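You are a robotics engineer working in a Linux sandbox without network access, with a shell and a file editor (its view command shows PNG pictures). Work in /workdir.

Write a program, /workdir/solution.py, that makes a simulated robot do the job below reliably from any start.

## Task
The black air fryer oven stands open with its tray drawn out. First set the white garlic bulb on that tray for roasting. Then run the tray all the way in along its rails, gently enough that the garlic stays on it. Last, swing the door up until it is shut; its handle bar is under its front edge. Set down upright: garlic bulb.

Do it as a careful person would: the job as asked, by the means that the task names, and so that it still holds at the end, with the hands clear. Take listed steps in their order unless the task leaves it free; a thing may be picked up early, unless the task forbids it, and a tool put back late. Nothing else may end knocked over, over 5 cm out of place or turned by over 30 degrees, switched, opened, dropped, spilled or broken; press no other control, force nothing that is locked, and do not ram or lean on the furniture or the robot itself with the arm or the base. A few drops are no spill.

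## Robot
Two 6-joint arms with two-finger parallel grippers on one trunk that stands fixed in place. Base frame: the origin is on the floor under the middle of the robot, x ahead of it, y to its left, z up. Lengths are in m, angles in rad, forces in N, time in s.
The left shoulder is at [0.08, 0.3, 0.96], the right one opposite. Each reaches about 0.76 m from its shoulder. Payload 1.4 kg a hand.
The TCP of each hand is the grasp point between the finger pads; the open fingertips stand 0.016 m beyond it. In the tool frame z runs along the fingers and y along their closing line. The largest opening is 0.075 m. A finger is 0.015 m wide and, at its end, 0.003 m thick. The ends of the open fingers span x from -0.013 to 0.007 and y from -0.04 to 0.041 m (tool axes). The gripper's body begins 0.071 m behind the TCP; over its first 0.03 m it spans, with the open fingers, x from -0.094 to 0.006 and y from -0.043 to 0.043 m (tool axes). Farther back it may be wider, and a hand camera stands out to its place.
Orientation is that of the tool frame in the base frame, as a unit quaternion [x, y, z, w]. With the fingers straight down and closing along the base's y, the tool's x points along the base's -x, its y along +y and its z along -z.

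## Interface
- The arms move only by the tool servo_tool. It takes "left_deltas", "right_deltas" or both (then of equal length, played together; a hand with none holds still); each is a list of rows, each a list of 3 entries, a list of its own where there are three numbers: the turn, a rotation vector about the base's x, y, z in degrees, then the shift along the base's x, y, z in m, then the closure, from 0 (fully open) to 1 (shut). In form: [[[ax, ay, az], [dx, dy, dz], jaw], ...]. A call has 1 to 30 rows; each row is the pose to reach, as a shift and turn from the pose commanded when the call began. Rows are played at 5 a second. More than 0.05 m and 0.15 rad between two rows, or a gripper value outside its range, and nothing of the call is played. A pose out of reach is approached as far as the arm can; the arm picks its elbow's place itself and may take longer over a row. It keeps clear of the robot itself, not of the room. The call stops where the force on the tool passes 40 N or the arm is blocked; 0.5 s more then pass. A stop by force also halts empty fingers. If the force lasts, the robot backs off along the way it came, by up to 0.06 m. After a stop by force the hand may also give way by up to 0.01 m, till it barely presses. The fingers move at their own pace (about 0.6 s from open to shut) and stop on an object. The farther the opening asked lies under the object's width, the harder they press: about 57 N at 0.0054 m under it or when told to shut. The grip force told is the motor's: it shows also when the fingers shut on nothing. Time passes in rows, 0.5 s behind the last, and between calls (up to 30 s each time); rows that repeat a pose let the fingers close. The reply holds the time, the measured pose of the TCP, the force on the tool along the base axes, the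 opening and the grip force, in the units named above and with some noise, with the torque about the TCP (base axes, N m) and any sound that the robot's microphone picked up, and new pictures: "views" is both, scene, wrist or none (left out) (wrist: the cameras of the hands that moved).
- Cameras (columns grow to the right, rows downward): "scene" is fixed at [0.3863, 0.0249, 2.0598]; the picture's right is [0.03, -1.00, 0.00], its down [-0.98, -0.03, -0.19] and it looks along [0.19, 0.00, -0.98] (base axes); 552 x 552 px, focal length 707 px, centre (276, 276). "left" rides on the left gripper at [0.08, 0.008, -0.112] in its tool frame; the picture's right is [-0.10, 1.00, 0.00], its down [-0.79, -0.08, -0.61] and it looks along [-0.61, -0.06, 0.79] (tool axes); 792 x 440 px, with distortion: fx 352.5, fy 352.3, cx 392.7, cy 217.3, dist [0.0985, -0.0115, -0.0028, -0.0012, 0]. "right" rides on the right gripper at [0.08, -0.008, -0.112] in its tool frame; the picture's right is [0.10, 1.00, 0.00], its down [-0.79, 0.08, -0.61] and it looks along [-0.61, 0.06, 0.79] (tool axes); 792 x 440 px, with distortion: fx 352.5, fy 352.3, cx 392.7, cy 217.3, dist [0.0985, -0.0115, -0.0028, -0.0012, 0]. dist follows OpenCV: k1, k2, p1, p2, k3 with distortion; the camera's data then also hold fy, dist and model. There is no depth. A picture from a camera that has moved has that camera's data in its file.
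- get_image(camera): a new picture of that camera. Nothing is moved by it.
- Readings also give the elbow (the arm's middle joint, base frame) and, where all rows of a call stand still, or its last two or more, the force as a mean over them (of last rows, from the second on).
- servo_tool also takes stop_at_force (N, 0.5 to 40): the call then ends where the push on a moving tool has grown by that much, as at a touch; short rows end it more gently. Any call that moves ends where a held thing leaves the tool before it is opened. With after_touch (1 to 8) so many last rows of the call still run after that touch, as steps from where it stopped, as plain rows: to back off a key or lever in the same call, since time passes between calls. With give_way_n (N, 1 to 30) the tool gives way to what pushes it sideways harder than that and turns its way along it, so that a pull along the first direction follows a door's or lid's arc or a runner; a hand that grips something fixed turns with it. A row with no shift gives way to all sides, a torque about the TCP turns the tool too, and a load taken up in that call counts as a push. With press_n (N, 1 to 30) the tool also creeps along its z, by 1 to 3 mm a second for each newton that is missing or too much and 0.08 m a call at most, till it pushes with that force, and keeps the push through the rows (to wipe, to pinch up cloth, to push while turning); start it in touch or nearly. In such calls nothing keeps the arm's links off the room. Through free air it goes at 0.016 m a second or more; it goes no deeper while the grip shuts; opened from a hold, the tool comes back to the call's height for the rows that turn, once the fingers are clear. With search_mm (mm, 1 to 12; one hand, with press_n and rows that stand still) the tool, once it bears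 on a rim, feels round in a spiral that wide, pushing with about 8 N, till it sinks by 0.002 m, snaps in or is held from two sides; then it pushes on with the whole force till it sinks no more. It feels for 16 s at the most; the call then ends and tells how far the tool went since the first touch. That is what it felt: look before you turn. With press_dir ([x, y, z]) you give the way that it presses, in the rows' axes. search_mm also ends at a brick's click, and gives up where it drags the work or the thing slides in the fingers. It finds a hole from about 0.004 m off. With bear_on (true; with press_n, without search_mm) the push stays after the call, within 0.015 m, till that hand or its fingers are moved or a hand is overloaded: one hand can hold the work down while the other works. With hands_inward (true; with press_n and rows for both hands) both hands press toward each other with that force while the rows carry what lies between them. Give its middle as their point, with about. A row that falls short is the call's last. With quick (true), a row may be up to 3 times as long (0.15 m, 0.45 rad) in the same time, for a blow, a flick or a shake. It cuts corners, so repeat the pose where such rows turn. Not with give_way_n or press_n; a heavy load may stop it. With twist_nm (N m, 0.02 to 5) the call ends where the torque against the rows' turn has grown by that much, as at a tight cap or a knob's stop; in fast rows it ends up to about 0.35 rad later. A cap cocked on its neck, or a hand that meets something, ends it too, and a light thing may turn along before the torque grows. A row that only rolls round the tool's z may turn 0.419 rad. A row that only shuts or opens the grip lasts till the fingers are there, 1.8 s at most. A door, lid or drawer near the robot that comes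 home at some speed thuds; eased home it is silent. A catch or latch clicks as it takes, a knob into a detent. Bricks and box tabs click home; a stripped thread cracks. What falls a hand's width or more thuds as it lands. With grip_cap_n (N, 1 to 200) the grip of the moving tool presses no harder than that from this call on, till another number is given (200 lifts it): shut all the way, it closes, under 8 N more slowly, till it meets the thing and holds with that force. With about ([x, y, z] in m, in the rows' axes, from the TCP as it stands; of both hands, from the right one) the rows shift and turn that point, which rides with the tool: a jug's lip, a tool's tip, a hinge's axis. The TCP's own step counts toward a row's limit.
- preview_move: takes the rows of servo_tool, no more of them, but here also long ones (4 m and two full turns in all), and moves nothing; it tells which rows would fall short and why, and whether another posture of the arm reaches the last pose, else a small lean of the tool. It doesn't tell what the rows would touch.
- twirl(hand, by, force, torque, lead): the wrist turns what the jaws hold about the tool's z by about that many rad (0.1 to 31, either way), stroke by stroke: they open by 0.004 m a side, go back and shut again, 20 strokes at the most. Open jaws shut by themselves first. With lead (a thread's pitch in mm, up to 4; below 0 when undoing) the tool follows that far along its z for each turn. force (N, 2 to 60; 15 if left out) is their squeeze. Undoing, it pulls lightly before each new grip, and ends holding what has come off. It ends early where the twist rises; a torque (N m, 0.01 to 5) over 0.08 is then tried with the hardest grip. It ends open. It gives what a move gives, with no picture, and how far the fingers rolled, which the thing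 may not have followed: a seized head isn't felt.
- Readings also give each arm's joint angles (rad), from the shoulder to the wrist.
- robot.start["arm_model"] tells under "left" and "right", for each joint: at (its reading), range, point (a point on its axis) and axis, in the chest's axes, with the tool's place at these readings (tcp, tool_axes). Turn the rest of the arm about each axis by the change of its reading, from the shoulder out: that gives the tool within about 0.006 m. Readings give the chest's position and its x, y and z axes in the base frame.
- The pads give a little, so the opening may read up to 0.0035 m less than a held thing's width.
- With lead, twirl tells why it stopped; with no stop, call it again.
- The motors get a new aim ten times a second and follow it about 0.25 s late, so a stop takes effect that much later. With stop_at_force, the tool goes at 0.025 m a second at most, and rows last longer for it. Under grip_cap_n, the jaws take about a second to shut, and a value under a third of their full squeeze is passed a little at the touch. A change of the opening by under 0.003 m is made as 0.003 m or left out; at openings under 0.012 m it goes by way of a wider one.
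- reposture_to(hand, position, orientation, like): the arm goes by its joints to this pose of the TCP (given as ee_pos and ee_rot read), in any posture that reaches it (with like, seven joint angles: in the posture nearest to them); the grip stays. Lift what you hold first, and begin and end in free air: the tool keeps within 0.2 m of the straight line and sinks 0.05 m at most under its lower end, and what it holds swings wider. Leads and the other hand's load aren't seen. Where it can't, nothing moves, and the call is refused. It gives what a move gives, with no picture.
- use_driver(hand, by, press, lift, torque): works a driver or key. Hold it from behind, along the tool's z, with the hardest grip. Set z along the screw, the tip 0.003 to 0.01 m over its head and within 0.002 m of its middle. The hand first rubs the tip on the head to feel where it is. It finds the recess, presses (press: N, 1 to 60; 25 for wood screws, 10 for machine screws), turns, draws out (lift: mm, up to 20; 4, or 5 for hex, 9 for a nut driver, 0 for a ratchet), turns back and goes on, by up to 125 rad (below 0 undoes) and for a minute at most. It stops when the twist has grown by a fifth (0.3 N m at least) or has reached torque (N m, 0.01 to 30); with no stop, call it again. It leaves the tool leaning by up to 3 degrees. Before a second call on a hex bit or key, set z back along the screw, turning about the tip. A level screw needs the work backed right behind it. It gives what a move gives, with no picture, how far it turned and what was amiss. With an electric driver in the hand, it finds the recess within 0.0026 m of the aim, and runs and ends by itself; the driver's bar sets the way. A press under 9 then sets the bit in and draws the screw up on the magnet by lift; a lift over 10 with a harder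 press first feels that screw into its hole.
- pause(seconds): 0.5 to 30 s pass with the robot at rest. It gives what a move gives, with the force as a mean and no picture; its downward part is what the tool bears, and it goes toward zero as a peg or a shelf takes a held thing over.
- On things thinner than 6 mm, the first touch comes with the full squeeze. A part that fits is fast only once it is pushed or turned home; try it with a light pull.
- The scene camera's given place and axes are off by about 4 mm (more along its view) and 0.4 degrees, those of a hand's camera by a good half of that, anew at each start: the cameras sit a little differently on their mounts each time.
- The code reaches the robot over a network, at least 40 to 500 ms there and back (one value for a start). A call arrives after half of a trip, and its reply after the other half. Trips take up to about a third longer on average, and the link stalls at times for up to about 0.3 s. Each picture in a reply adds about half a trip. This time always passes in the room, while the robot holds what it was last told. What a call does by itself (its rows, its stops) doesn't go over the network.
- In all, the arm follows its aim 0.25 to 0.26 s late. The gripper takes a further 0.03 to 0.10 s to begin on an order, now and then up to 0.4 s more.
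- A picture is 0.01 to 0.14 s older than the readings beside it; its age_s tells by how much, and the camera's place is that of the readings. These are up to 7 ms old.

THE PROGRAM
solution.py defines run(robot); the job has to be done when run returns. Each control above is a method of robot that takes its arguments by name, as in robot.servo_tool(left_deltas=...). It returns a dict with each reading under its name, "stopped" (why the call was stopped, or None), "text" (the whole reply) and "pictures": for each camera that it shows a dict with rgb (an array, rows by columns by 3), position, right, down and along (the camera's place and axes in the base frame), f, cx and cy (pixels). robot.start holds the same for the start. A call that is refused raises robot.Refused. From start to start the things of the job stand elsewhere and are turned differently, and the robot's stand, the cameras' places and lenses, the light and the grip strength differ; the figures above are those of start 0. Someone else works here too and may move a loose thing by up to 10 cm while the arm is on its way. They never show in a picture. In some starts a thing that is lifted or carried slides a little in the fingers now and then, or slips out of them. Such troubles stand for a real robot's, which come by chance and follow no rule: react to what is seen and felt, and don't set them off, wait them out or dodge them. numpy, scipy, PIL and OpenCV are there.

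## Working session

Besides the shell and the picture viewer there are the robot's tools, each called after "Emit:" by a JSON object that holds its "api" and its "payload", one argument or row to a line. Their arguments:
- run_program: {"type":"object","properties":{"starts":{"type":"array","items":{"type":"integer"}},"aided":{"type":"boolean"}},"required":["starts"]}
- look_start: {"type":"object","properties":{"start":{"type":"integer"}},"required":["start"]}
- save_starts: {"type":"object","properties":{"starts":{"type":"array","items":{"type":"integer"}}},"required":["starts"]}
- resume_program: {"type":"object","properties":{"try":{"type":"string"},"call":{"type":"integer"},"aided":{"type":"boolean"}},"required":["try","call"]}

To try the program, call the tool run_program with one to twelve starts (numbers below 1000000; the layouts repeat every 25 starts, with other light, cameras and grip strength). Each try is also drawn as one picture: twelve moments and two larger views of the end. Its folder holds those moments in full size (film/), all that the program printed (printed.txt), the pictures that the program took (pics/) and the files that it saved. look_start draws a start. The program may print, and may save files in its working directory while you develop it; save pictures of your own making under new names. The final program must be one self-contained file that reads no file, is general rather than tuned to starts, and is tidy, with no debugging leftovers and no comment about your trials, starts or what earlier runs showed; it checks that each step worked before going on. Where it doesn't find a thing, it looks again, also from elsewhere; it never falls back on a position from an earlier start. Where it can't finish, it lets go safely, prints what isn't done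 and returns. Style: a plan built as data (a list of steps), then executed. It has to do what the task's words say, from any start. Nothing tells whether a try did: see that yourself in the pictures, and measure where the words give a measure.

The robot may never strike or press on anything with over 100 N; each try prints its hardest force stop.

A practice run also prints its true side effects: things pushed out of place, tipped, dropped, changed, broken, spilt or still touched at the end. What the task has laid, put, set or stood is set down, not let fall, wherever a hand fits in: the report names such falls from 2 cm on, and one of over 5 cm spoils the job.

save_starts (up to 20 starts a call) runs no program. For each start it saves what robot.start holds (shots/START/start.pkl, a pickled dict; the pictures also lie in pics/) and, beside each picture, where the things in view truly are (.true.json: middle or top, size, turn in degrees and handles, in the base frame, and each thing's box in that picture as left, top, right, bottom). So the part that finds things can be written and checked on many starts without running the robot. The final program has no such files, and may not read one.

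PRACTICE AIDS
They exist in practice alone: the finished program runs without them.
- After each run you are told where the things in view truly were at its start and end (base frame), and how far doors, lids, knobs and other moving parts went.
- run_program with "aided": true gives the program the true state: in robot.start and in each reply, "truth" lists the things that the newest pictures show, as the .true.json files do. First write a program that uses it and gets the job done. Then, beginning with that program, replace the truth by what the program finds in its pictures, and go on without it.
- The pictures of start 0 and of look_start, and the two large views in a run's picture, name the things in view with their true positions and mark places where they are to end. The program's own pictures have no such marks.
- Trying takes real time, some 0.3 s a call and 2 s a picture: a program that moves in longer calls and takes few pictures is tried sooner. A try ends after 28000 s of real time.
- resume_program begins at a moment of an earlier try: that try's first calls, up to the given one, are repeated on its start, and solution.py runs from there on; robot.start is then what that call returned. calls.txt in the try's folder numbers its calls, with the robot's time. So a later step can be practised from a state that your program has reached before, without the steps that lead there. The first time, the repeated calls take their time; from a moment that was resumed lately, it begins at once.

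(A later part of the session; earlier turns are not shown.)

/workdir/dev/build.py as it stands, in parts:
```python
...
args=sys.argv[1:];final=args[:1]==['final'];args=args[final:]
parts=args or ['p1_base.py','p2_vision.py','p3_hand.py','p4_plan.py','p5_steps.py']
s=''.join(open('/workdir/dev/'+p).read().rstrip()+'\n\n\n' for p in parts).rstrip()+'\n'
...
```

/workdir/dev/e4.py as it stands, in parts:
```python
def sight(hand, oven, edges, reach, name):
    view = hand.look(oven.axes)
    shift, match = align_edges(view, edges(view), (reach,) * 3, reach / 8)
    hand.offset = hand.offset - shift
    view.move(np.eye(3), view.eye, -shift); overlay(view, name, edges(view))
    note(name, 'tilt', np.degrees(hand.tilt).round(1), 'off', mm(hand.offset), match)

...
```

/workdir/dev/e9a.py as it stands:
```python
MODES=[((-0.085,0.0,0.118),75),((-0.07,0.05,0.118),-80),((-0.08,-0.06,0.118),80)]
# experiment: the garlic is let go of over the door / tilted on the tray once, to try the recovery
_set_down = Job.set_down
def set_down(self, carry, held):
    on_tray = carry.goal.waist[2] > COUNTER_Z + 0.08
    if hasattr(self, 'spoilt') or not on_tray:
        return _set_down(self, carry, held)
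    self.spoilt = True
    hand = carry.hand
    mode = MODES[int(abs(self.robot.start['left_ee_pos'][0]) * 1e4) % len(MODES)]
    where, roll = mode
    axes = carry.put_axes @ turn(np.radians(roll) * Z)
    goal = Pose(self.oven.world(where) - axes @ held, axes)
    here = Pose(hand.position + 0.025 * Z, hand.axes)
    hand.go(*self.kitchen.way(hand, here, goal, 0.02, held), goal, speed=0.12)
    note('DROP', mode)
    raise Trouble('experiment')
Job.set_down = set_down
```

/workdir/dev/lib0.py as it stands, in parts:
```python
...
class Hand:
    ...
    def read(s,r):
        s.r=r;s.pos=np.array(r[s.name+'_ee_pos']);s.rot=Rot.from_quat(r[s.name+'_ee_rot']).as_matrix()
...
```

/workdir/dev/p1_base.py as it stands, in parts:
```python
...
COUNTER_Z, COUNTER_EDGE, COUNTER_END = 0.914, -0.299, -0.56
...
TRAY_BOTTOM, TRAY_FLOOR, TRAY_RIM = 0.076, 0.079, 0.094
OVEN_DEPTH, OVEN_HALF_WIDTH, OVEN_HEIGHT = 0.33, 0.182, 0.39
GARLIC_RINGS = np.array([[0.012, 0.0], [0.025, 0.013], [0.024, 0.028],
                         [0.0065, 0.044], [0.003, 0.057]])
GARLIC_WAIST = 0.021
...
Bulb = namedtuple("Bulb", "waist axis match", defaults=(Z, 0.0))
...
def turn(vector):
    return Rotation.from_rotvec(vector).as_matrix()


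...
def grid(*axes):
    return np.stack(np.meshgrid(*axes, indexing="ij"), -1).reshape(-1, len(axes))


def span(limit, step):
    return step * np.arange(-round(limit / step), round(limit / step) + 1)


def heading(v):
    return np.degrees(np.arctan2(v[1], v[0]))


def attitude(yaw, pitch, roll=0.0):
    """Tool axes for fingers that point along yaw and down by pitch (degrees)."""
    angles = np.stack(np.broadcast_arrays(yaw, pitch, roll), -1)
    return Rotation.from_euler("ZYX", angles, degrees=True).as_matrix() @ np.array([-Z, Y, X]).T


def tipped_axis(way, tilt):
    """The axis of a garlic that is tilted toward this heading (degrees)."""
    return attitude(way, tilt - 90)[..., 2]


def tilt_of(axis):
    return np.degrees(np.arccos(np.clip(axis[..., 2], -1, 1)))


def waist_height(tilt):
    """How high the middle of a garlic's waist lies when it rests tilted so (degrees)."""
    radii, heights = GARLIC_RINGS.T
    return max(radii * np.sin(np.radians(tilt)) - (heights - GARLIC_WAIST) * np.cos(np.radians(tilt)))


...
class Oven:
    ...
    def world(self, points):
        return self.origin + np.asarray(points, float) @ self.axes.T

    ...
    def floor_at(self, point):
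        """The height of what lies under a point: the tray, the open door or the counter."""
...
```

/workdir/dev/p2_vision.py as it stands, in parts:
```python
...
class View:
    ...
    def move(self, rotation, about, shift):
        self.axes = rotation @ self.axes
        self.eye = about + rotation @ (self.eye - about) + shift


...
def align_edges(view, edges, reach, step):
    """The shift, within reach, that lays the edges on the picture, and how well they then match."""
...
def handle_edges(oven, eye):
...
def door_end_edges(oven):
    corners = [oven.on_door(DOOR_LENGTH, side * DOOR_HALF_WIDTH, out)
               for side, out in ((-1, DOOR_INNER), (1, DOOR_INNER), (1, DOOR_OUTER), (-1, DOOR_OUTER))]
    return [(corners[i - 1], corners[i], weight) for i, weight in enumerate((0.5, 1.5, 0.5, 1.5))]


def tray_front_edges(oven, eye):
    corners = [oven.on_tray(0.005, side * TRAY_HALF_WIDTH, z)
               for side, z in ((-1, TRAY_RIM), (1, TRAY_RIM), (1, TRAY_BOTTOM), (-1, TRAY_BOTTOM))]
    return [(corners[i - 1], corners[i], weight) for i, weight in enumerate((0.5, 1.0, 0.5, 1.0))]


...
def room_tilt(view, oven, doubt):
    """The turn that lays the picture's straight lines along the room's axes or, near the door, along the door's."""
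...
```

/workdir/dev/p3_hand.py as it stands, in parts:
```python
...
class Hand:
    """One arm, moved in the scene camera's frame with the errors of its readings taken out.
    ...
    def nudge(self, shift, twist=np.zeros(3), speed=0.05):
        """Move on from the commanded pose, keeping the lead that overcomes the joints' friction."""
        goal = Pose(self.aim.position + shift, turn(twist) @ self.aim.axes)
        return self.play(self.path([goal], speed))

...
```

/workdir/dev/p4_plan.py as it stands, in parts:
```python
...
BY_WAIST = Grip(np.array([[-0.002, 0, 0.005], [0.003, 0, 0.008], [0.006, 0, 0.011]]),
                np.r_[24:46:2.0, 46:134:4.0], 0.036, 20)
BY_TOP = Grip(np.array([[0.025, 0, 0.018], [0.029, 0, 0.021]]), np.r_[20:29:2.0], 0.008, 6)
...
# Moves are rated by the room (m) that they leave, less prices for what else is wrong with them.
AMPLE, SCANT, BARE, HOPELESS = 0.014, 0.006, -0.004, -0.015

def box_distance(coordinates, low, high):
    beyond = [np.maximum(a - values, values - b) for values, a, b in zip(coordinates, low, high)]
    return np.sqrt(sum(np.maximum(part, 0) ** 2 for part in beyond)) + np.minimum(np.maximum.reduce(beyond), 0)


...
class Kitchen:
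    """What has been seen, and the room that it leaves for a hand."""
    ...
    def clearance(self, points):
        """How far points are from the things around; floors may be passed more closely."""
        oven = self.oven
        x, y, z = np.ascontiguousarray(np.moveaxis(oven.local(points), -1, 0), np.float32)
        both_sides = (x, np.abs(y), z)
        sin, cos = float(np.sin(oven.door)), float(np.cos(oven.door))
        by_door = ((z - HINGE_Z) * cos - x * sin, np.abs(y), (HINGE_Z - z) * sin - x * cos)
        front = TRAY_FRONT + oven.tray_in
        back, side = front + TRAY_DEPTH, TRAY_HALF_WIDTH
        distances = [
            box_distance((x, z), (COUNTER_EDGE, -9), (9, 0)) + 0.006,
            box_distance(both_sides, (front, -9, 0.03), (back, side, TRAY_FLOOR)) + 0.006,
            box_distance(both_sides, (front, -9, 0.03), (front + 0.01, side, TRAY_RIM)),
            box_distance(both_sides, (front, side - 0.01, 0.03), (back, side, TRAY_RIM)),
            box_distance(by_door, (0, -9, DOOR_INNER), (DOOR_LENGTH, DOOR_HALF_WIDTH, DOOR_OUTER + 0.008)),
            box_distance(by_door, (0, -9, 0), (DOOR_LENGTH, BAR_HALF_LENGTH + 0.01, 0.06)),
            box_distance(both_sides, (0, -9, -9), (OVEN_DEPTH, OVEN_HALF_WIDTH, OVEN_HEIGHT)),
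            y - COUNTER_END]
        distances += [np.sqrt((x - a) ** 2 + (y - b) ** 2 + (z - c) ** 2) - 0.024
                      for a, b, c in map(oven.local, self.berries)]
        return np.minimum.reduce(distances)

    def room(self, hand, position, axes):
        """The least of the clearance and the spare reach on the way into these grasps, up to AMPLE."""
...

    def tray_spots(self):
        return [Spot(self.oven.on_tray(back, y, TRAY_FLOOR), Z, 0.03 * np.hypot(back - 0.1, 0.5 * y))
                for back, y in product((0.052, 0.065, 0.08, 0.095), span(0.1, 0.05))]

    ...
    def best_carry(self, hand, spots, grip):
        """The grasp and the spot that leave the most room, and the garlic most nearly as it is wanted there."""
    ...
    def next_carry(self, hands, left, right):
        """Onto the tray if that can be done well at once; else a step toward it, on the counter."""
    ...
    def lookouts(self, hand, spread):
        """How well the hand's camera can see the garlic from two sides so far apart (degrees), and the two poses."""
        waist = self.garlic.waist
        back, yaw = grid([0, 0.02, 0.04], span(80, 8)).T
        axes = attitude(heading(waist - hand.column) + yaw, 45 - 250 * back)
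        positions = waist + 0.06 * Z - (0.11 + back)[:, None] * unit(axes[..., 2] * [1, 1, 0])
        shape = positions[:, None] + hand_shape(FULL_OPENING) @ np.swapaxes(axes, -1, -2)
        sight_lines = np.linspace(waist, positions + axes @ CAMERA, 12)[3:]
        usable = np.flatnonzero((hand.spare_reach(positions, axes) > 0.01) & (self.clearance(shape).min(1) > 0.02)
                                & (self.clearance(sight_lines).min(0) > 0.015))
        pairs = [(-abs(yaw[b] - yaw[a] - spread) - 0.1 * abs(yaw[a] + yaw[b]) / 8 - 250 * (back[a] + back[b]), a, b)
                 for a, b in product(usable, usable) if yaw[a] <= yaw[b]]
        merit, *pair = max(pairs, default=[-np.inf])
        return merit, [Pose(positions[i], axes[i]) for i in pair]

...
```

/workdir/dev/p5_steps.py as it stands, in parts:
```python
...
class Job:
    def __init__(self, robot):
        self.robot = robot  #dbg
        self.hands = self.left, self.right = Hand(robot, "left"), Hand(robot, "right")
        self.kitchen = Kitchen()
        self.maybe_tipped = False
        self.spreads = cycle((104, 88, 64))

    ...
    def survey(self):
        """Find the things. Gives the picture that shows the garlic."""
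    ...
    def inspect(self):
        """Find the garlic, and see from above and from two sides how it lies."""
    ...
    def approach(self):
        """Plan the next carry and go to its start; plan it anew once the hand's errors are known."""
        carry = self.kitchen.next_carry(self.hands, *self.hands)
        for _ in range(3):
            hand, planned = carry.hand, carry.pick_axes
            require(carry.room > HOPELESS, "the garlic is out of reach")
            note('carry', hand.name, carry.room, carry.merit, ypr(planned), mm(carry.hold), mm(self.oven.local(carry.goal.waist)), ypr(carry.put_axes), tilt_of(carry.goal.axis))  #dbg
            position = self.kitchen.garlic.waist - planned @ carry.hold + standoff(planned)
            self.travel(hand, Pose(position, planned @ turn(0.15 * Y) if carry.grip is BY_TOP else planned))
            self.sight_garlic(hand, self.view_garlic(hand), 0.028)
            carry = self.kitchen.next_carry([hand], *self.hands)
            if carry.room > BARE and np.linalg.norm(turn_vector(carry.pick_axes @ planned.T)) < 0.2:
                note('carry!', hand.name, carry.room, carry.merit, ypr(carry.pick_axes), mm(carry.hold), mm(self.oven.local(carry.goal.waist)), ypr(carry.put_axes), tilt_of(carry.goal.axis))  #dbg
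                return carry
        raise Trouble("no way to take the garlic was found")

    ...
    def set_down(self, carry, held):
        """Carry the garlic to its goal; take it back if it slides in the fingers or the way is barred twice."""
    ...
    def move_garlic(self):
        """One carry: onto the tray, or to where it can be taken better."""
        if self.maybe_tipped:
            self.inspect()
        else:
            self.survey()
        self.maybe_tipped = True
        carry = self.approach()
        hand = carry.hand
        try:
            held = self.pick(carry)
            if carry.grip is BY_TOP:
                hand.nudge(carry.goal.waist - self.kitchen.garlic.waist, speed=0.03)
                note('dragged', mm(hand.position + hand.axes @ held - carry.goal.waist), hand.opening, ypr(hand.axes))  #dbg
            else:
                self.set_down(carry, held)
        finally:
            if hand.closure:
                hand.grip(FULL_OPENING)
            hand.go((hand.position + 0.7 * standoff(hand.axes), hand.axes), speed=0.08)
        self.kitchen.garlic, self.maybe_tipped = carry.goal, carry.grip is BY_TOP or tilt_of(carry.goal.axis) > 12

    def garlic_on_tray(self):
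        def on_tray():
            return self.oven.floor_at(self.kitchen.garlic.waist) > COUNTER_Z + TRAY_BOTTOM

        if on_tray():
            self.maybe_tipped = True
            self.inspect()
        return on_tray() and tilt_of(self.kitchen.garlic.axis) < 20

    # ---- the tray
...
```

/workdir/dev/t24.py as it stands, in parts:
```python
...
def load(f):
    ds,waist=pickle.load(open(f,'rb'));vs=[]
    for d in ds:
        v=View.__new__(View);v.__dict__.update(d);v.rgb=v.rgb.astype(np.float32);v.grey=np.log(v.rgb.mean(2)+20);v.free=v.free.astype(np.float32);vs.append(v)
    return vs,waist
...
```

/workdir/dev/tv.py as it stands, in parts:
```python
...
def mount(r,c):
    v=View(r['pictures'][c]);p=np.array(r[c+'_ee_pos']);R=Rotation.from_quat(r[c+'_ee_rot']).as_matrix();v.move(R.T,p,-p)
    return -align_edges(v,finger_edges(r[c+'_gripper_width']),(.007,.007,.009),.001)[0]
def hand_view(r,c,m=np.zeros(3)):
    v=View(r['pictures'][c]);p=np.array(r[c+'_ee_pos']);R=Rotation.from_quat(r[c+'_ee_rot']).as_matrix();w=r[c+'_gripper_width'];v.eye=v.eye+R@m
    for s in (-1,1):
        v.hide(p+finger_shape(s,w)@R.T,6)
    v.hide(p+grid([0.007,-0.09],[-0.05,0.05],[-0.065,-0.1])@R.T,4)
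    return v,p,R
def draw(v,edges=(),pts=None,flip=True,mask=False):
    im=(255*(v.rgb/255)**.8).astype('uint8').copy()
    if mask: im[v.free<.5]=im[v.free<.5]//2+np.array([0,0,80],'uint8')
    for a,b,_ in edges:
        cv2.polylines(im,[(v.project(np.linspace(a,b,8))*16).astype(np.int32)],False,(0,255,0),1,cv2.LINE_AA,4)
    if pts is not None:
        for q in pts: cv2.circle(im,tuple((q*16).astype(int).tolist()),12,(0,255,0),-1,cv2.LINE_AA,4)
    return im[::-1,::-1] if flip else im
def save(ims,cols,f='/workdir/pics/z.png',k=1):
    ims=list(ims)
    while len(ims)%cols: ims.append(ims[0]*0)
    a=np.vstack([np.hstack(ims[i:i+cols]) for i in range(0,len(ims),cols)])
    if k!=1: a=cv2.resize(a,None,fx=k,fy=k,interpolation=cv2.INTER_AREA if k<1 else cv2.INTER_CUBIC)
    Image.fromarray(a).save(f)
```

View /workdir/runs/034_start58/film.png

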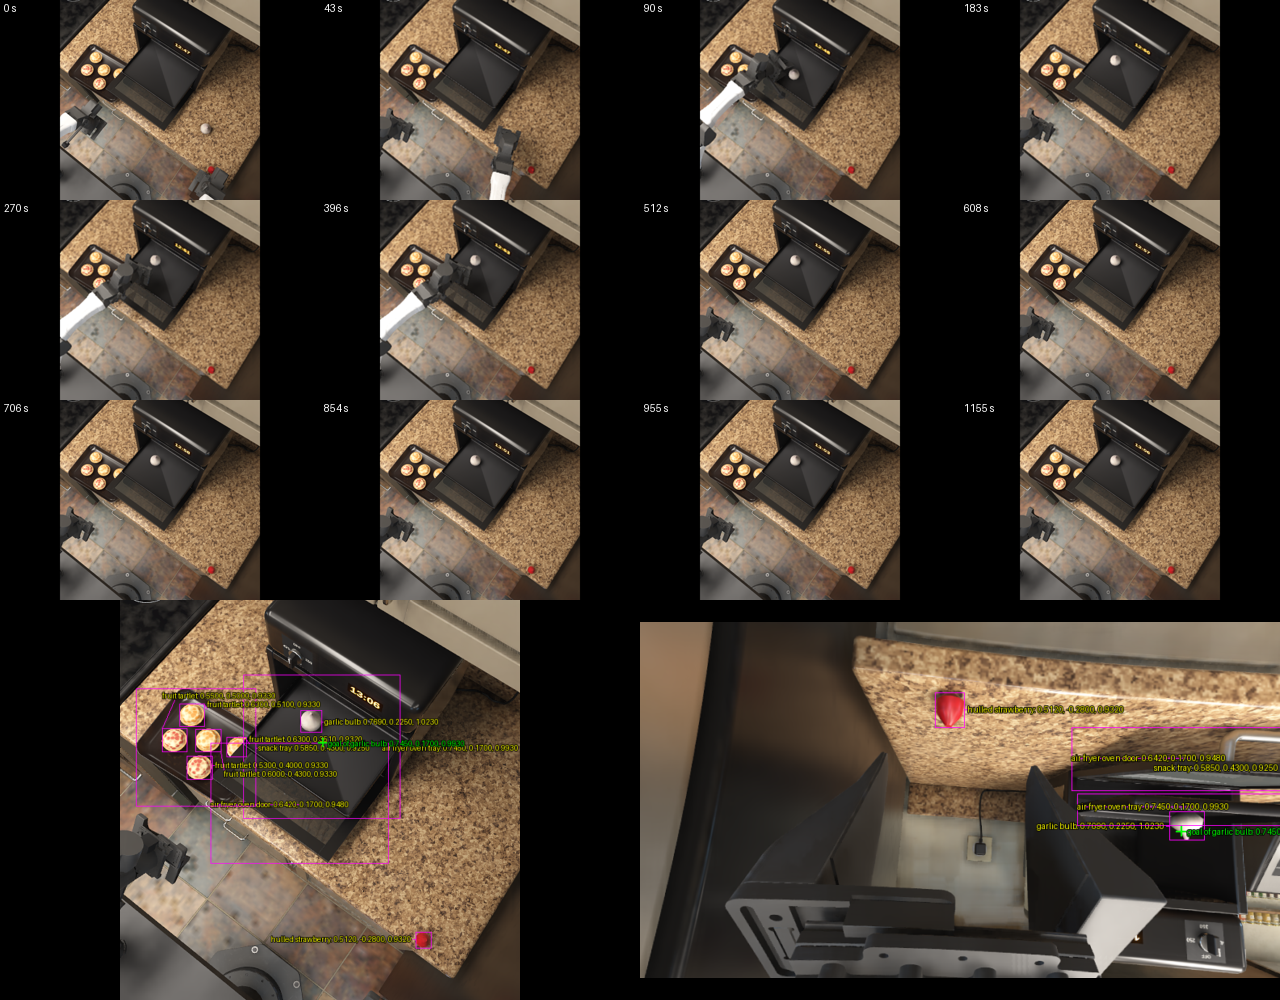

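```bash
cd /workdir/dev; cp p4_plan.py p4_v4.py; grep -h 'carry!' ../runs/03[013]_*/notes.txt | grep -E ' (99|10[0-9])\.[0-9 ]*\]' | sed -E 's/^\[[0-9]+\] //' | cut -c1-150; python3 - <<'E'
import cv2,glob
f=sorted(glob.glob('/workdir/runs/033_start70/ov_*sight.jpg'))
print(f)
E
```

```text
carry! left 0.014 0.021 [-41.  34.   0.] [-2.  0.  5.] [-83.  -0. 100.] [-12.3  34.    0. ] 0.0
carry! left 0.011 0.017 [19.8 34.  -0. ] [-2.  0.  5.] [-83.  50. 100.] [-6.1 34.  -0. ] 0.0
carry! left 0.014 0.019 [-19.1  32.   -0. ] [-2.  0.  5.] [-96.   50.  100.4] [-12.2  34.    0. ] 2.0
carry! left 0.014 0.02 [-48.4  32.    0. ] [-2.  0.  5.] [-83.   50.  100.4] [-12.  34.  -0.] 2.0
carry! left 0.014 0.016 [-11.1  26.    0. ] [-2.  0.  5.] [-96.   50.  101.5] [-12.9  34.    0. ] 8.0
carry! left 0.01 0.012 [-26.2  24.   -0. ] [-2.  0.  5.] [-83.   50.  101.8] [-7.1 34.  -0. ] 10.0
carry! left 0.014 0.021 [-41.9  34.   -0. ] [-2.  0.  5.] [-83.  -0. 100.] [-12.6  34.   -0. ] 0.0
carry! left 0.014 0.018 [-17.8  30.    0. ] [-2.  0.  5.] [-96.   50.  100.8] [-11.7  34.    0. ] 4.0
carry! left 0.013 0.019 [-19.  32.   0.] [-2.  0.  5.] [-68.  50. 100.] [-11.7  32.    0. ] 0.0
carry! left 0.014 0.02 [-13.9  34.    0. ] [-2.  0.  5.] [-83.  50. 100.] [-7.5 34.   0. ] 0.0
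carry! left 0.014 0.017 [-18.3  28.    0. ] [-2.  0.  5.] [-96.   50.  101.1] [-11.8  34.    0. ] 6.0
carry! left 0.014 0.02 [-6.5 34.   0. ] [-2.  0.  5.] [-83.   0. 100.] [-11.6  34.    0. ] 0.0
carry! left 0.014 0.022 [-46.4  32.   -0. ] [-2.  0.  5.] [-53.  -0. 100.] [-16.  32.   0.] 0.0
carry! right 0.013 0.018 [52.8 40.  -0. ] [-2.  0.  5.] [-96.  -50.  100.4] [26.1 38.  -0. ] 2.0
carry! left 0.014 0.02 [-13.9  34.    0. ] [-2.  0.  5.] [-83.  50. 100.] [-6.6 34.   0. ] 0.0
carry! left 0.014 0.02 [-15.9  34.    0. ] [-2.  0.  5.] [-83.  50. 100.] [-7. 34. -0.] 0.0
carry! left 0.014 0.02 [-7.9 34.  -0. ] [-2.  0.  5.] [-83.  50. 100.] [-7. 34. -0.] 0.0
carry! left 0.014 0.022 [-38.  34.   0.] [-2.  0.  5.] [-53.   0. 100.] [-16.3  34.    0. ] 0.0
carry! left 0.014 0.019 [-25.5  32.    0. ] [-2.  0.  5.] [-96.   50.  100.4] [-10.7  34.    0. ] 2.0
carry! left 0.014 0.02 [-14.5  34.    0. ] [-2.  0.  5.] [-96.   0. 100.] [-12.1  34.   -0. ] 0.0
carry! left 0.014 0.02 [-9. 34.  0.] [-2.  0.  5.] [-96.  -0. 100.] [-11.6  34.    0. ] 0.0
carry! right 0.008 0.01 [ 5.1 24.   0. ] [3. 0. 8.] [ -96. -100.  100.] [41.3 24.   0. ] 0.0
carry! left 0.014 0.02 [-6.7 34.   0. ] [-2.  0.  5.] [-83.  50. 100.] [-7.8 34.   0. ] 0.0
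carry! left 0.012 0.017 [-11.8  30.    0. ] [-2.  0.  5.] [-96.   -0.  100.8] [-11.7  34.    0. ] 4.0
carry! left 0.014 0.019 [-27.1  34.    0. ] [-2.  0.  5.] [-96.  50. 100.] [-12.  34.  -0.] 0.0
carry! left 0.014 0.02 [-6. 34.  0.] [-2.  0.  5.] [-83.   0. 100.] [-11.5  34.    0. ] 0.0
carry! left 0.014 0.02 [-30.3  34.    0. ] [-2.  0.  5.] [-83.  50. 100.] [-7. 34. -0.] 0.0
carry! left 0.014 0.018 [-18.1  30.    0. ] [-2.  0.  5.] [-96.   50.  100.8] [-11.5  34.   -0. ] 4.0
carry! left 0.014 0.019 [-17.9  32.    0. ] [-2.  0.  5.] [-83.   50.  100.4] [-10.7  34.    0. ] 2.0
carry! left 0.014 0.017 [-26.6  26.    0. ] [-2.  0.  5.] [-83.    0.  101.5] [-11.6  34.   -0. ] 8.0
carry! left 0.014 0.019 [-5.9 32.  -0. ] [-2.  0.  5.] [-83.    0.  100.4] [-11.6  34.   -0. ] 2.0
carry! left 0.013 0.019 [ 2.6 34.  -0. ] [-2.  0.  5.] [-83.   0. 100.] [-11.6  34.   -0. ] 0.0
carry! left 0.014 0.02 [-13.6  34.    0. ] [-2.  0.  5.] [-83.   0. 100.] [-11.2  34.    0. ] 0.0
carry! left 0.014 0.02 [-6.5 34.   0. ] [-2.  0.  5.] [-83.   0. 100.] [-11.2  34.    0. ] 0.0
carry! left 0.014 0.02 [-6.4 34.   0. ] [-2.  0.  5.] [-83.   0. 100.] [-11.2  34.    0. ] 0.0
carry! left 0.014 0.019 [-18.8  32.    0. ] [-2.  0.  5.] [-96.   50.  100.4] [-12.1  34.   -0. ] 2.0
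['/workdir/runs/033_start70/ov_037_sight.jpg', '/workdir/runs/033_start70/ov_041_sight.jpg', '/workdir/runs/033_start70/ov_061_sight.jpg']
```

```bash
cd /workdir/dev; cat tv.py | head -40; cat t13.py; ls ../runs/034_start58/*.jpg | head -40
```

```text
import pickle,json,sys,time
def note(*a): pass
exec(open('/workdir/dev/p1_base.py').read()+open('/workdir/dev/p2_vision.py').read())
from PIL import Image
np.set_printoptions(precision=4,suppress=True,linewidth=170)
def thing(T,n,key=None): return [x for x in T if x['name']==n and (key is None or key in x)][0]
def true_oven(T):
    pv=thing(T,'air fryer oven door')['pivot'];return Oven(np.array([pv[0],pv[1],COUNTER_Z]))
def mount(r,c):
    v=View(r['pictures'][c]);p=np.array(r[c+'_ee_pos']);R=Rotation.from_quat(r[c+'_ee_rot']).as_matrix();v.move(R.T,p,-p)
    return -align_edges(v,finger_edges(r[c+'_gripper_width']),(.007,.007,.009),.001)[0]
def hand_view(r,c,m=np.zeros(3)):
    v=View(r['pictures'][c]);p=np.array(r[c+'_ee_pos']);R=Rotation.from_quat(r[c+'_ee_rot']).as_matrix();w=r[c+'_gripper_width'];v.eye=v.eye+R@m
    for s in (-1,1):
        v.hide(p+finger_shape(s,w)@R.T,6)
    v.hide(p+grid([0.007,-0.09],[-0.05,0.05],[-0.065,-0.1])@R.T,4)
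    return v,p,R
def draw(v,edges=(),pts=None,flip=True,mask=False):
    im=(255*(v.rgb/255)**.8).astype('uint8').copy()
    if mask: im[v.free<.5]=im[v.free<.5]//2+np.array([0,0,80],'uint8')
    for a,b,_ in edges:
        cv2.polylines(im,[(v.project(np.linspace(a,b,8))*16).astype(np.int32)],False,(0,255,0),1,cv2.LINE_AA,4)
    if pts is not None:
        for q in pts: cv2.circle(im,tuple((q*16).astype(int).tolist()),12,(0,255,0),-1,cv2.LINE_AA,4)
    return im[::-1,::-1] if flip else im
def save(ims,cols,f='/workdir/pics/z.png',k=1):
    ims=list(ims)
    while len(ims)%cols: ims.append(ims[0]*0)
    a=np.vstack([np.hstack(ims[i:i+cols]) for i in range(0,len(ims),cols)])
    if k!=1: a=cv2.resize(a,None,fx=k,fy=k,interpolation=cv2.INTER_AREA if k<1 else cv2.INTER_CUBIC)
    Image.fromarray(a).save(f)
from tv import *
import sys
ims=[cv2.imread(f)[...,::-1] for f in sys.argv[1:]]
ims=[cv2.copyMakeBorder(i[:440,:792],0,max(0,440-i.shape[0]),0,max(0,792-i.shape[1]),cv2.BORDER_CONSTANT) for i in ims]
save(ims,2)
../runs/034_start58/ov_003_survey.jpg
../runs/034_start58/ov_006_pick.jpg
../runs/034_start58/ov_010_pick.jpg
../runs/034_start58/ov_033_survey.jpg
../runs/034_start58/ov_036_pick.jpg
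../runs/034_start58/ov_040_pick.jpg
../runs/034_start58/ov_051_survey.jpg
../runs/034_start58/ov_057_lie0.jpg
../runs/034_start58/ov_057_lie1.jpg
../runs/034_start58/ov_057_lie2.jpg
../runs/034_start58/ov_060_pick.jpg
../runs/034_start58/ov_062_survey.jpg
../runs/034_start58/ov_068_lie0.jpg
../runs/034_start58/ov_068_lie1.jpg
../runs/034_start58/ov_068_lie2.jpg
../runs/034_start58/ov_071_pick.jpg
../runs/034_start58/ov_075_pick.jpg
../runs/034_start58/ov_086_survey.jpg
../runs/034_start58/ov_092_lie0.jpg
../runs/034_start58/ov_092_lie1.jpg
../runs/034_start58/ov_092_lie2.jpg
../runs/034_start58/ov_095_pick.jpg
../runs/034_start58/ov_098_pick.jpg
../runs/034_start58/ov_101_pick.jpg
../runs/034_start58/ov_103_survey.jpg
../runs/034_start58/ov_109_lie0.jpg
../runs/034_start58/ov_109_lie1.jpg
../runs/034_start58/ov_109_lie2.jpg
../runs/034_start58/ov_112_pick.jpg
../runs/034_start58/ov_115_pick.jpg
../runs/034_start58/ov_118_pick.jpg
../runs/034_start58/ov_120_survey.jpg
../runs/034_start58/ov_126_lie0.jpg
../runs/034_start58/ov_126_lie1.jpg
../runs/034_start58/ov_126_lie2.jpg
../runs/034_start58/ov_129_pick.jpg
../runs/034_start58/ov_132_pick.jpg
../runs/034_start58/ov_135_pick.jpg
../runs/034_start58/ov_137_survey.jpg
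../runs/034_start58/ov_143_lie0.jpg
```

```bash
cd /workdir/dev; cat > t29.py <<'E'
from tv import *
L=pickle.load(open('../runs/033_start70/log.pkl','rb'))
oven=Oven(np.array([0.773,0.17,COUNTER_Z]))
ims=[]
for i in (37,58):
    r=L[i][2]
    v,p,R=hand_view(r,'left',mount(L[0][2],'left'))
    v.move(turn(room_tilt(v,oven,0.07)),p,np.zeros(3))
    o=replace(oven,tray_in=0.17*(i>50))
    sh,m=align_edges(v,door_end_edges(o)+tray_front_edges(o,v.eye)+handle_edges(o,v.eye),(.03,)*3,.004);v.move(np.eye(3),p,-sh);print(sh,m)
    c=[o.world([0.0,y,z]) for y,z in ((-.15,.03),(.15,.03),(.15,.24),(-.15,.24))]
    im=draw(v,[(c[i-1],c[i],1) for i in range(4)]+tray_front_edges(o,v.eye))
    ims.append(im)
save(ims,2)
E
python3 t29.py
```

```text
[ 0.0032  0.0034 -0.0064] 0.5440753101212293
[ 0.0101  0.001  -0.007 ] 0.6829704292948646
```

View /workdir/pics/z.png

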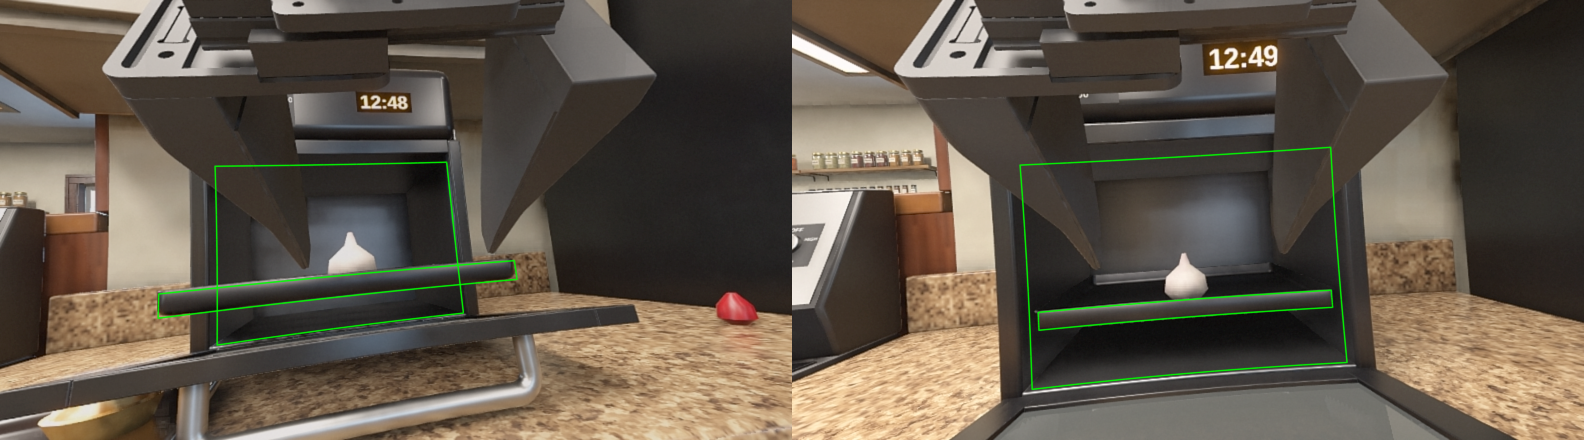

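```bash
cd /workdir/dev; cp p1_base.py p1_v1.py; python3 - <<'E'
def sub(f,a,b):
    s=open(f).read();assert s.count(a)==1,(f,a);open(f,'w').write(s.replace(a,b))
sub('p1_base.py','''OVEN_DEPTH, OVEN_HALF_WIDTH, OVEN_HEIGHT = 0.33, 0.182, 0.39
''','''OVEN_DEPTH, OVEN_HALF_WIDTH, OVEN_HEIGHT = 0.33, 0.182, 0.39
MOUTH_DEPTH, MOUTH_HALF_WIDTH, MOUTH_TOP = 0.1, 0.15, 0.24
''')
sub('p4_plan.py','''            box_distance(both_sides, (0, -9, -9), (OVEN_DEPTH, OVEN_HALF_WIDTH, OVEN_HEIGHT)),
            y - COUNTER_END]
''','''            y - COUNTER_END]
        distances += [box_distance(both_sides, corner, (OVEN_DEPTH, OVEN_HALF_WIDTH, OVEN_HEIGHT))
                      for corner in ((MOUTH_DEPTH, -9, -9), (0, MOUTH_HALF_WIDTH, -9), (0, -9, MOUTH_TOP))]
''')
sub('p4_plan.py','''    def tray_spots(self):
''','''    def garlic_is_on_tray(self):
        return self.oven.floor_at(self.garlic.waist) > COUNTER_Z + TRAY_BOTTOM

    def garlic_stands_on_tray(self):
        return self.garlic_is_on_tray() and tilt_of(self.garlic.axis) < 20

    def tray_spots(self):
''')
sub('p5_steps.py','''        self.maybe_tipped = False
''','''        self.maybe_tipped = self.maybe_fallen = False
''')
sub('p5_steps.py','''        """One carry: onto the tray, or to where it can be taken better."""
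        if self.maybe_tipped:
            self.inspect()
        else:
            self.survey()
        self.maybe_tipped = True
        carry = self.approach()
''','''        """One carry: onto the tray, or to where it can be taken better.

        A garlic that stands on the tray is taken again only if it fell there and the hand has room.
        """
        kitchen = self.kitchen
        if self.maybe_tipped:
            self.inspect()
        else:
            self.survey()
        self.maybe_tipped = True
        if kitchen.garlic_stands_on_tray():
            if not self.maybe_fallen or kitchen.best_carry(self.left, kitchen.tray_spots(), BY_WAIST).room < 0:
                return
        carry = self.approach()
''')
sub('p5_steps.py','''                hand.nudge(carry.goal.waist - self.kitchen.garlic.waist, speed=0.03)
''','''                hand.nudge(carry.goal.waist - kitchen.garlic.waist, speed=0.03)
''')
sub('p5_steps.py','''            else:
                self.set_down(carry, held)
''','''            else:
                self.maybe_fallen = True
                self.set_down(carry, held)
                self.maybe_fallen = False
''')
sub('p5_steps.py','''        self.kitchen.garlic, self.maybe_tipped = carry.goal, carry.grip''','''        kitchen.garlic, self.maybe_tipped = carry.goal, carry.grip''')
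sub('p5_steps.py','''        def on_tray():
            return self.oven.floor_at(self.kitchen.garlic.waist) > COUNTER_Z + TRAY_BOTTOM

        if on_tray():
            self.maybe_tipped = True
            self.inspect()
        return on_tray() and tilt_of(self.kitchen.garlic.axis) < 20
''','''        if self.kitchen.garlic_is_on_tray():
            self.maybe_tipped = True
            self.inspect()
        return self.kitchen.garlic_stands_on_tray()
''')
E
cat > t30.py <<'E'
# planner's reach over the tray, upright and tipped
import pickle,sys,time
def note(*a): pass
exec(''.join(open('/workdir/dev/'+p).read()+'\n' for p in ['p1_base.py','p2_vision.py','p3_hand.py','p4_plan.py']))
class R: start=pickle.load(open('../runs/033_start70/log.pkl','rb'))[0][2]
l,r=Hand(R,'left'),Hand(R,'right')
for oy in (0.17,0.07):
  k=Kitchen(Oven(np.array([0.773,oy,COUNTER_Z])),None,[np.array([0.674,-0.28,0.932])])
  for x in (-0.11,-0.05,-0.02,0.0,0.02,0.045):
    row=[]
    for y in (-0.11,0,0.11):
        for axis in (Z,tipped_axis(50,124)):
            k.garlic=Bulb(k.oven.world([x,y,TRAY_FLOOR+waist_height(tilt_of(axis))]),axis)
            c=k.next_carry([l,r],l,r);lo=max(k.lookouts(h,104)[0] for h in (l,r))
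            row.append(f"{c.room*1000:5.0f}{'T' if c.grip is BY_TOP else ' '}{lo:5.0f}")
    print(oy,x,' | '.join(row),flush=True)
E
python3 t30.py
```

```text
0.17 -0.11     5   -60 |     8   -60 |    13   -44 |    14   -44 |     6   -34 |     6   -40
0.17 -0.05     4T  -76 |    -2   -76 |    10   -60 |     8   -60 |     5   -60 |     8   -60
0.17 -0.02   -14T  -92 |  -inf   -92 |     0   -76 |    -0   -76 |     5   -76 |     6   -76
0.17 0.0  -inf  -108 |  -inf  -124 |    -9T  -92 |   -13   -92 |    -5   -76 |    -6   -92
0.17 0.02  -inf  -inf |  -inf  -inf |  -inf  -108 |  -inf  -108 |   -14T  -92 |  -inf   -92
0.17 0.045  -inf  -inf |  -inf  -inf |  -inf  -inf |  -inf  -inf |  -inf  -inf |  -inf  -inf
0.07 -0.11     6   -60 |     8   -60 |    13   -60 |    11   -60 |     5   -44 |     8   -44
0.07 -0.05    -0T  -76 |    -5   -92 |     6T  -76 |     1   -76 |     5   -60 |     7   -60
0.07 -0.02  -inf  -108 |  -inf  -108 |   -12T  -92 |  -inf   -92 |     5T  -76 |    -0   -76
0.07 0.0  -inf  -inf |  -inf  -inf |  -inf  -108 |  -inf  -108 |    -7T  -92 |   -12   -92
0.07 0.02  -inf  -inf |  -inf  -inf |  -inf  -inf |  -inf  -inf |  -inf  -108 |  -inf  -108
0.07 0.045  -inf  -inf |  -inf  -inf |  -inf  -inf |  -inf  -inf |  -inf  -inf |  -inf  -inf
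```

```bash
cd /workdir/dev; python3 - <<'E'
def sub(f,a,b):
    s=open(f).read();assert s.count(a)==1,(f,a);open(f,'w').write(s.replace(a,b))
sub('p4_plan.py','''        back, yaw = grid([0, 0.02, 0.04], span(80, 8)).T
        axes = attitude(heading(waist - hand.column) + yaw, 45 - 250 * back)
''','''        back, yaw = grid([0, 0.02, 0.04, 0.08, 0.12], span(80, 8)).T
        axes = attitude(heading(waist - hand.column) + yaw, np.maximum(45 - 250 * back, 35))
''')
sub('p4_plan.py','''        pairs = [(-abs(yaw[b] - yaw[a] - spread) - 0.1 * abs(yaw[a] + yaw[b]) / 8 - 250 * (back[a] + back[b]), a, b)
''','''        price = 6000 * back ** 2
        pairs = [(-abs(yaw[b] - yaw[a] - spread) - abs(yaw[a] + yaw[b]) / 80 - price[a] - price[b], a, b)
''')
sub('p5_steps.py','''        """Plan the next carry and go to its start; plan it anew once the hand's errors are known."""
        carry = self.kitchen.next_carry(self.hands, *self.hands)
        for _ in range(3):
            hand, planned''','''        """Plan the next carry and go to its start; plan it anew once the hand's errors are known.

        A tight grasp is taken only when no better one turns up.
        """
        for least_room in (BARE, BARE, BARE, TIGHT):
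            carry = self.kitchen.next_carry(self.hands, *self.hands)
            hand, planned''')
sub('p5_steps.py','''if carry.room > BARE and np''','''if carry.room > least_room and np''')
sub('p4_plan.py','''AMPLE, SCANT, BARE, HOPELESS = 0.014, 0.006, -0.004, -0.015''','''AMPLE, SCANT, BARE, TIGHT, HOPELESS = 0.014, 0.006, -0.004, -0.01, -0.015''')
E
python3 t30.py; python3 build.py p1_base.py p2_vision.py p3_hand.py p4_plan.py p5_steps.py e9a.py
```

```text
0.17 -0.11     5   -59 |     8   -59 |    13   -43 |    14   -43 |     6   -29 |     6   -40
0.17 -0.05     4T  -75 |    -2   -75 |    10   -59 |     8   -59 |     5   -59 |     8   -59
0.17 -0.02   -14T  -91 |  -inf   -91 |     0   -75 |    -0   -75 |     5   -75 |     6   -75
0.17 0.0  -inf  -107 |  -inf  -123 |    -9T  -91 |   -13   -91 |    -5   -75 |    -6   -91
0.17 0.02  -inf  -149 |  -inf  -149 |  -inf  -107 |  -inf  -107 |   -14T  -91 |  -inf   -91
0.17 0.045  -inf  -181 |  -inf  -181 |  -inf  -149 |  -inf  -149 |  -inf  -149 |  -inf  -149
0.07 -0.11     6   -59 |     8   -59 |    13   -59 |    11   -59 |     5   -43 |     8   -43
0.07 -0.05    -0T  -75 |    -5   -91 |     6T  -75 |     1   -75 |     5   -59 |     7   -59
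0.07 -0.02  -inf  -107 |  -inf  -107 |   -12T  -91 |  -inf   -91 |     5T  -75 |    -0   -75
0.07 0.0  -inf  -149 |  -inf  -149 |  -inf  -107 |  -inf  -107 |    -7T  -91 |   -12   -91
0.07 0.02  -inf  -165 |  -inf  -165 |  -inf  -149 |  -inf  -149 |  -inf  -107 |  -inf  -107
0.07 0.045  -inf  -245 |  -inf  -245 |  -inf  -181 |  -inf  -181 |  -inf  -149 |  -inf  -149
1449 lines
```

Emit:
{"api": "run_program", "payload": {
  "starts": [57,58],
  "aided": true
}}

```text
start 57: the program ran to its end; ended at 433 s after 229 calls; force stops 0; side effects: none; picture: runs/035_start57/film.png
truly, at the start (base frame, m): garlic bulb middle [0.62, -0.114, 0.943], turned -53.0 degrees; air fryer oven tray top [0.745, 0.12, 0.993], turned -90.0 degrees; air fryer oven tray middle [0.745, 0.12, 0.993], slid to 0.17 (shut 0.0, open 0.17); air fryer oven door middle [0.642, 0.12, 0.948], turned to 81.8 degrees (shut 0.0, open 88.0); fruit tartlet middle [0.53, 0.35, 0.933]; hulled strawberry middle [0.66, -0.33, 0.932], turned -180.0 degrees; fruit tartlet middle [0.55, 0.45, 0.933]; snack tray middle [0.585, 0.38, 0.925], turned -176.0 degrees; fruit tartlet middle [0.6, 0.38, 0.933]; fruit tartlet middle [0.63, 0.301, 0.932]; fruit tartlet middle [0.63, 0.46, 0.933]; can drawer middle [0.744, -0.16, 0.746], slid to 0.0 (shut 0.0, open 0.432)
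truly, at the end (base frame, m): air fryer oven door middle [0.769, 0.12, 1.066], turned to 0.0 degrees (shut 0.0, open 88.0); fruit tartlet middle [0.53, 0.35, 0.933]; snack tray middle [0.585, 0.38, 0.925], turned -176.0 degrees; fruit tartlet middle [0.55, 0.45, 0.933]; fruit tartlet middle [0.6, 0.38, 0.933]; fruit tartlet middle [0.63, 0.3, 0.933]; hulled strawberry middle [0.66, -0.33, 0.932], turned -180.0 degrees; fruit tartlet middle [0.63, 0.46, 0.933]
truly, parts that move: air fryer oven tray slides from 0 (shut) to 170 (open) mm: 170 at the start, -0 to 170 on the way, 0 at the end; air fryer oven door turns from 0 (shut) to 88 (open) degrees: 81.8 at the start, -0 to 81.9 on the way, 0 at the end; can drawer slides from 0 (shut) to 432 (open) mm: 0 at the start, 0 to 0 on the way, 0 at the end; air fryer oven dial turns from 0 (shut) to 270 (open) degrees: 0 at the start, 0 to 0 on the way, 0 at the end; utensil top drawer slides from 0 (shut) to 432 (open) mm: 0 at the start, 0 to 0 on the way, 0 at the end
Trying to set the garlic upright on the tray: experiment.
Done.

start 58: the program ran to its end; ended at 326 s after 152 calls; force stops 0; side effects: none; picture: runs/035_start58/film.png
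truly, at the start (base frame, m): garlic bulb middle [0.654, -0.155, 0.943], turned 156.0 degrees; air fryer oven tray top [0.745, 0.17, 0.993], turned -90.0 degrees; air fryer oven tray middle [0.745, 0.17, 0.993], slid to 0.17 (shut 0.0, open 0.17); air fryer oven door middle [0.642, 0.17, 0.948], turned to 81.8 degrees (shut 0.0, open 88.0); hulled strawberry middle [0.512, -0.28, 0.932], turned -180.0 degrees; fruit tartlet middle [0.53, 0.4, 0.933]; snack tray middle [0.585, 0.43, 0.925], turned -176.0 degrees; fruit tartlet middle [0.55, 0.5, 0.933]; fruit tartlet middle [0.6, 0.43, 0.933]; fruit tartlet middle [0.63, 0.351, 0.932]; fruit tartlet middle [0.63, 0.51, 0.933]; can drawer middle [0.744, -0.11, 0.746], slid to 0.0 (shut 0.0, open 0.432)
truly, at the end (base frame, m): air fryer oven door middle [0.769, 0.17, 1.066], turned to 0.0 degrees (shut 0.0, open 88.0); hulled strawberry middle [0.512, -0.28, 0.932], turned -180.0 degrees; fruit tartlet middle [0.53, 0.4, 0.933]; snack tray middle [0.585, 0.43, 0.925], turned -176.0 degrees; fruit tartlet middle [0.63, 0.35, 0.933]; fruit tartlet middle [0.6, 0.43, 0.933]; fruit tartlet middle [0.55, 0.5, 0.933]; fruit tartlet middle [0.63, 0.51, 0.933]
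truly, parts that move: air fryer oven tray slides from 0 (shut) to 170 (open) mm: 170 at the start, -0 to 170 on the way, 0 at the end; air fryer oven door turns from 0 (shut) to 88 (open) degrees: 81.8 at the start, -0 to 81.9 on the way, 0 at the end; can drawer slides from 0 (shut) to 432 (open) mm: 0 at the start, 0 to 0 on the way, 0 at the end; air fryer oven dial turns from 0 (shut) to 270 (open) degrees: 0 at the start, 0 to 0 on the way, 0 at the end; utensil top drawer slides from 0 (shut) to 432 (open) mm: 0 at the start, 0 to 0 on the way, 0 at the end
Trying to set the garlic upright on the tray: experiment.
Trying to set the garlic upright on the tray: the garlic is not where it was.
Done.
```

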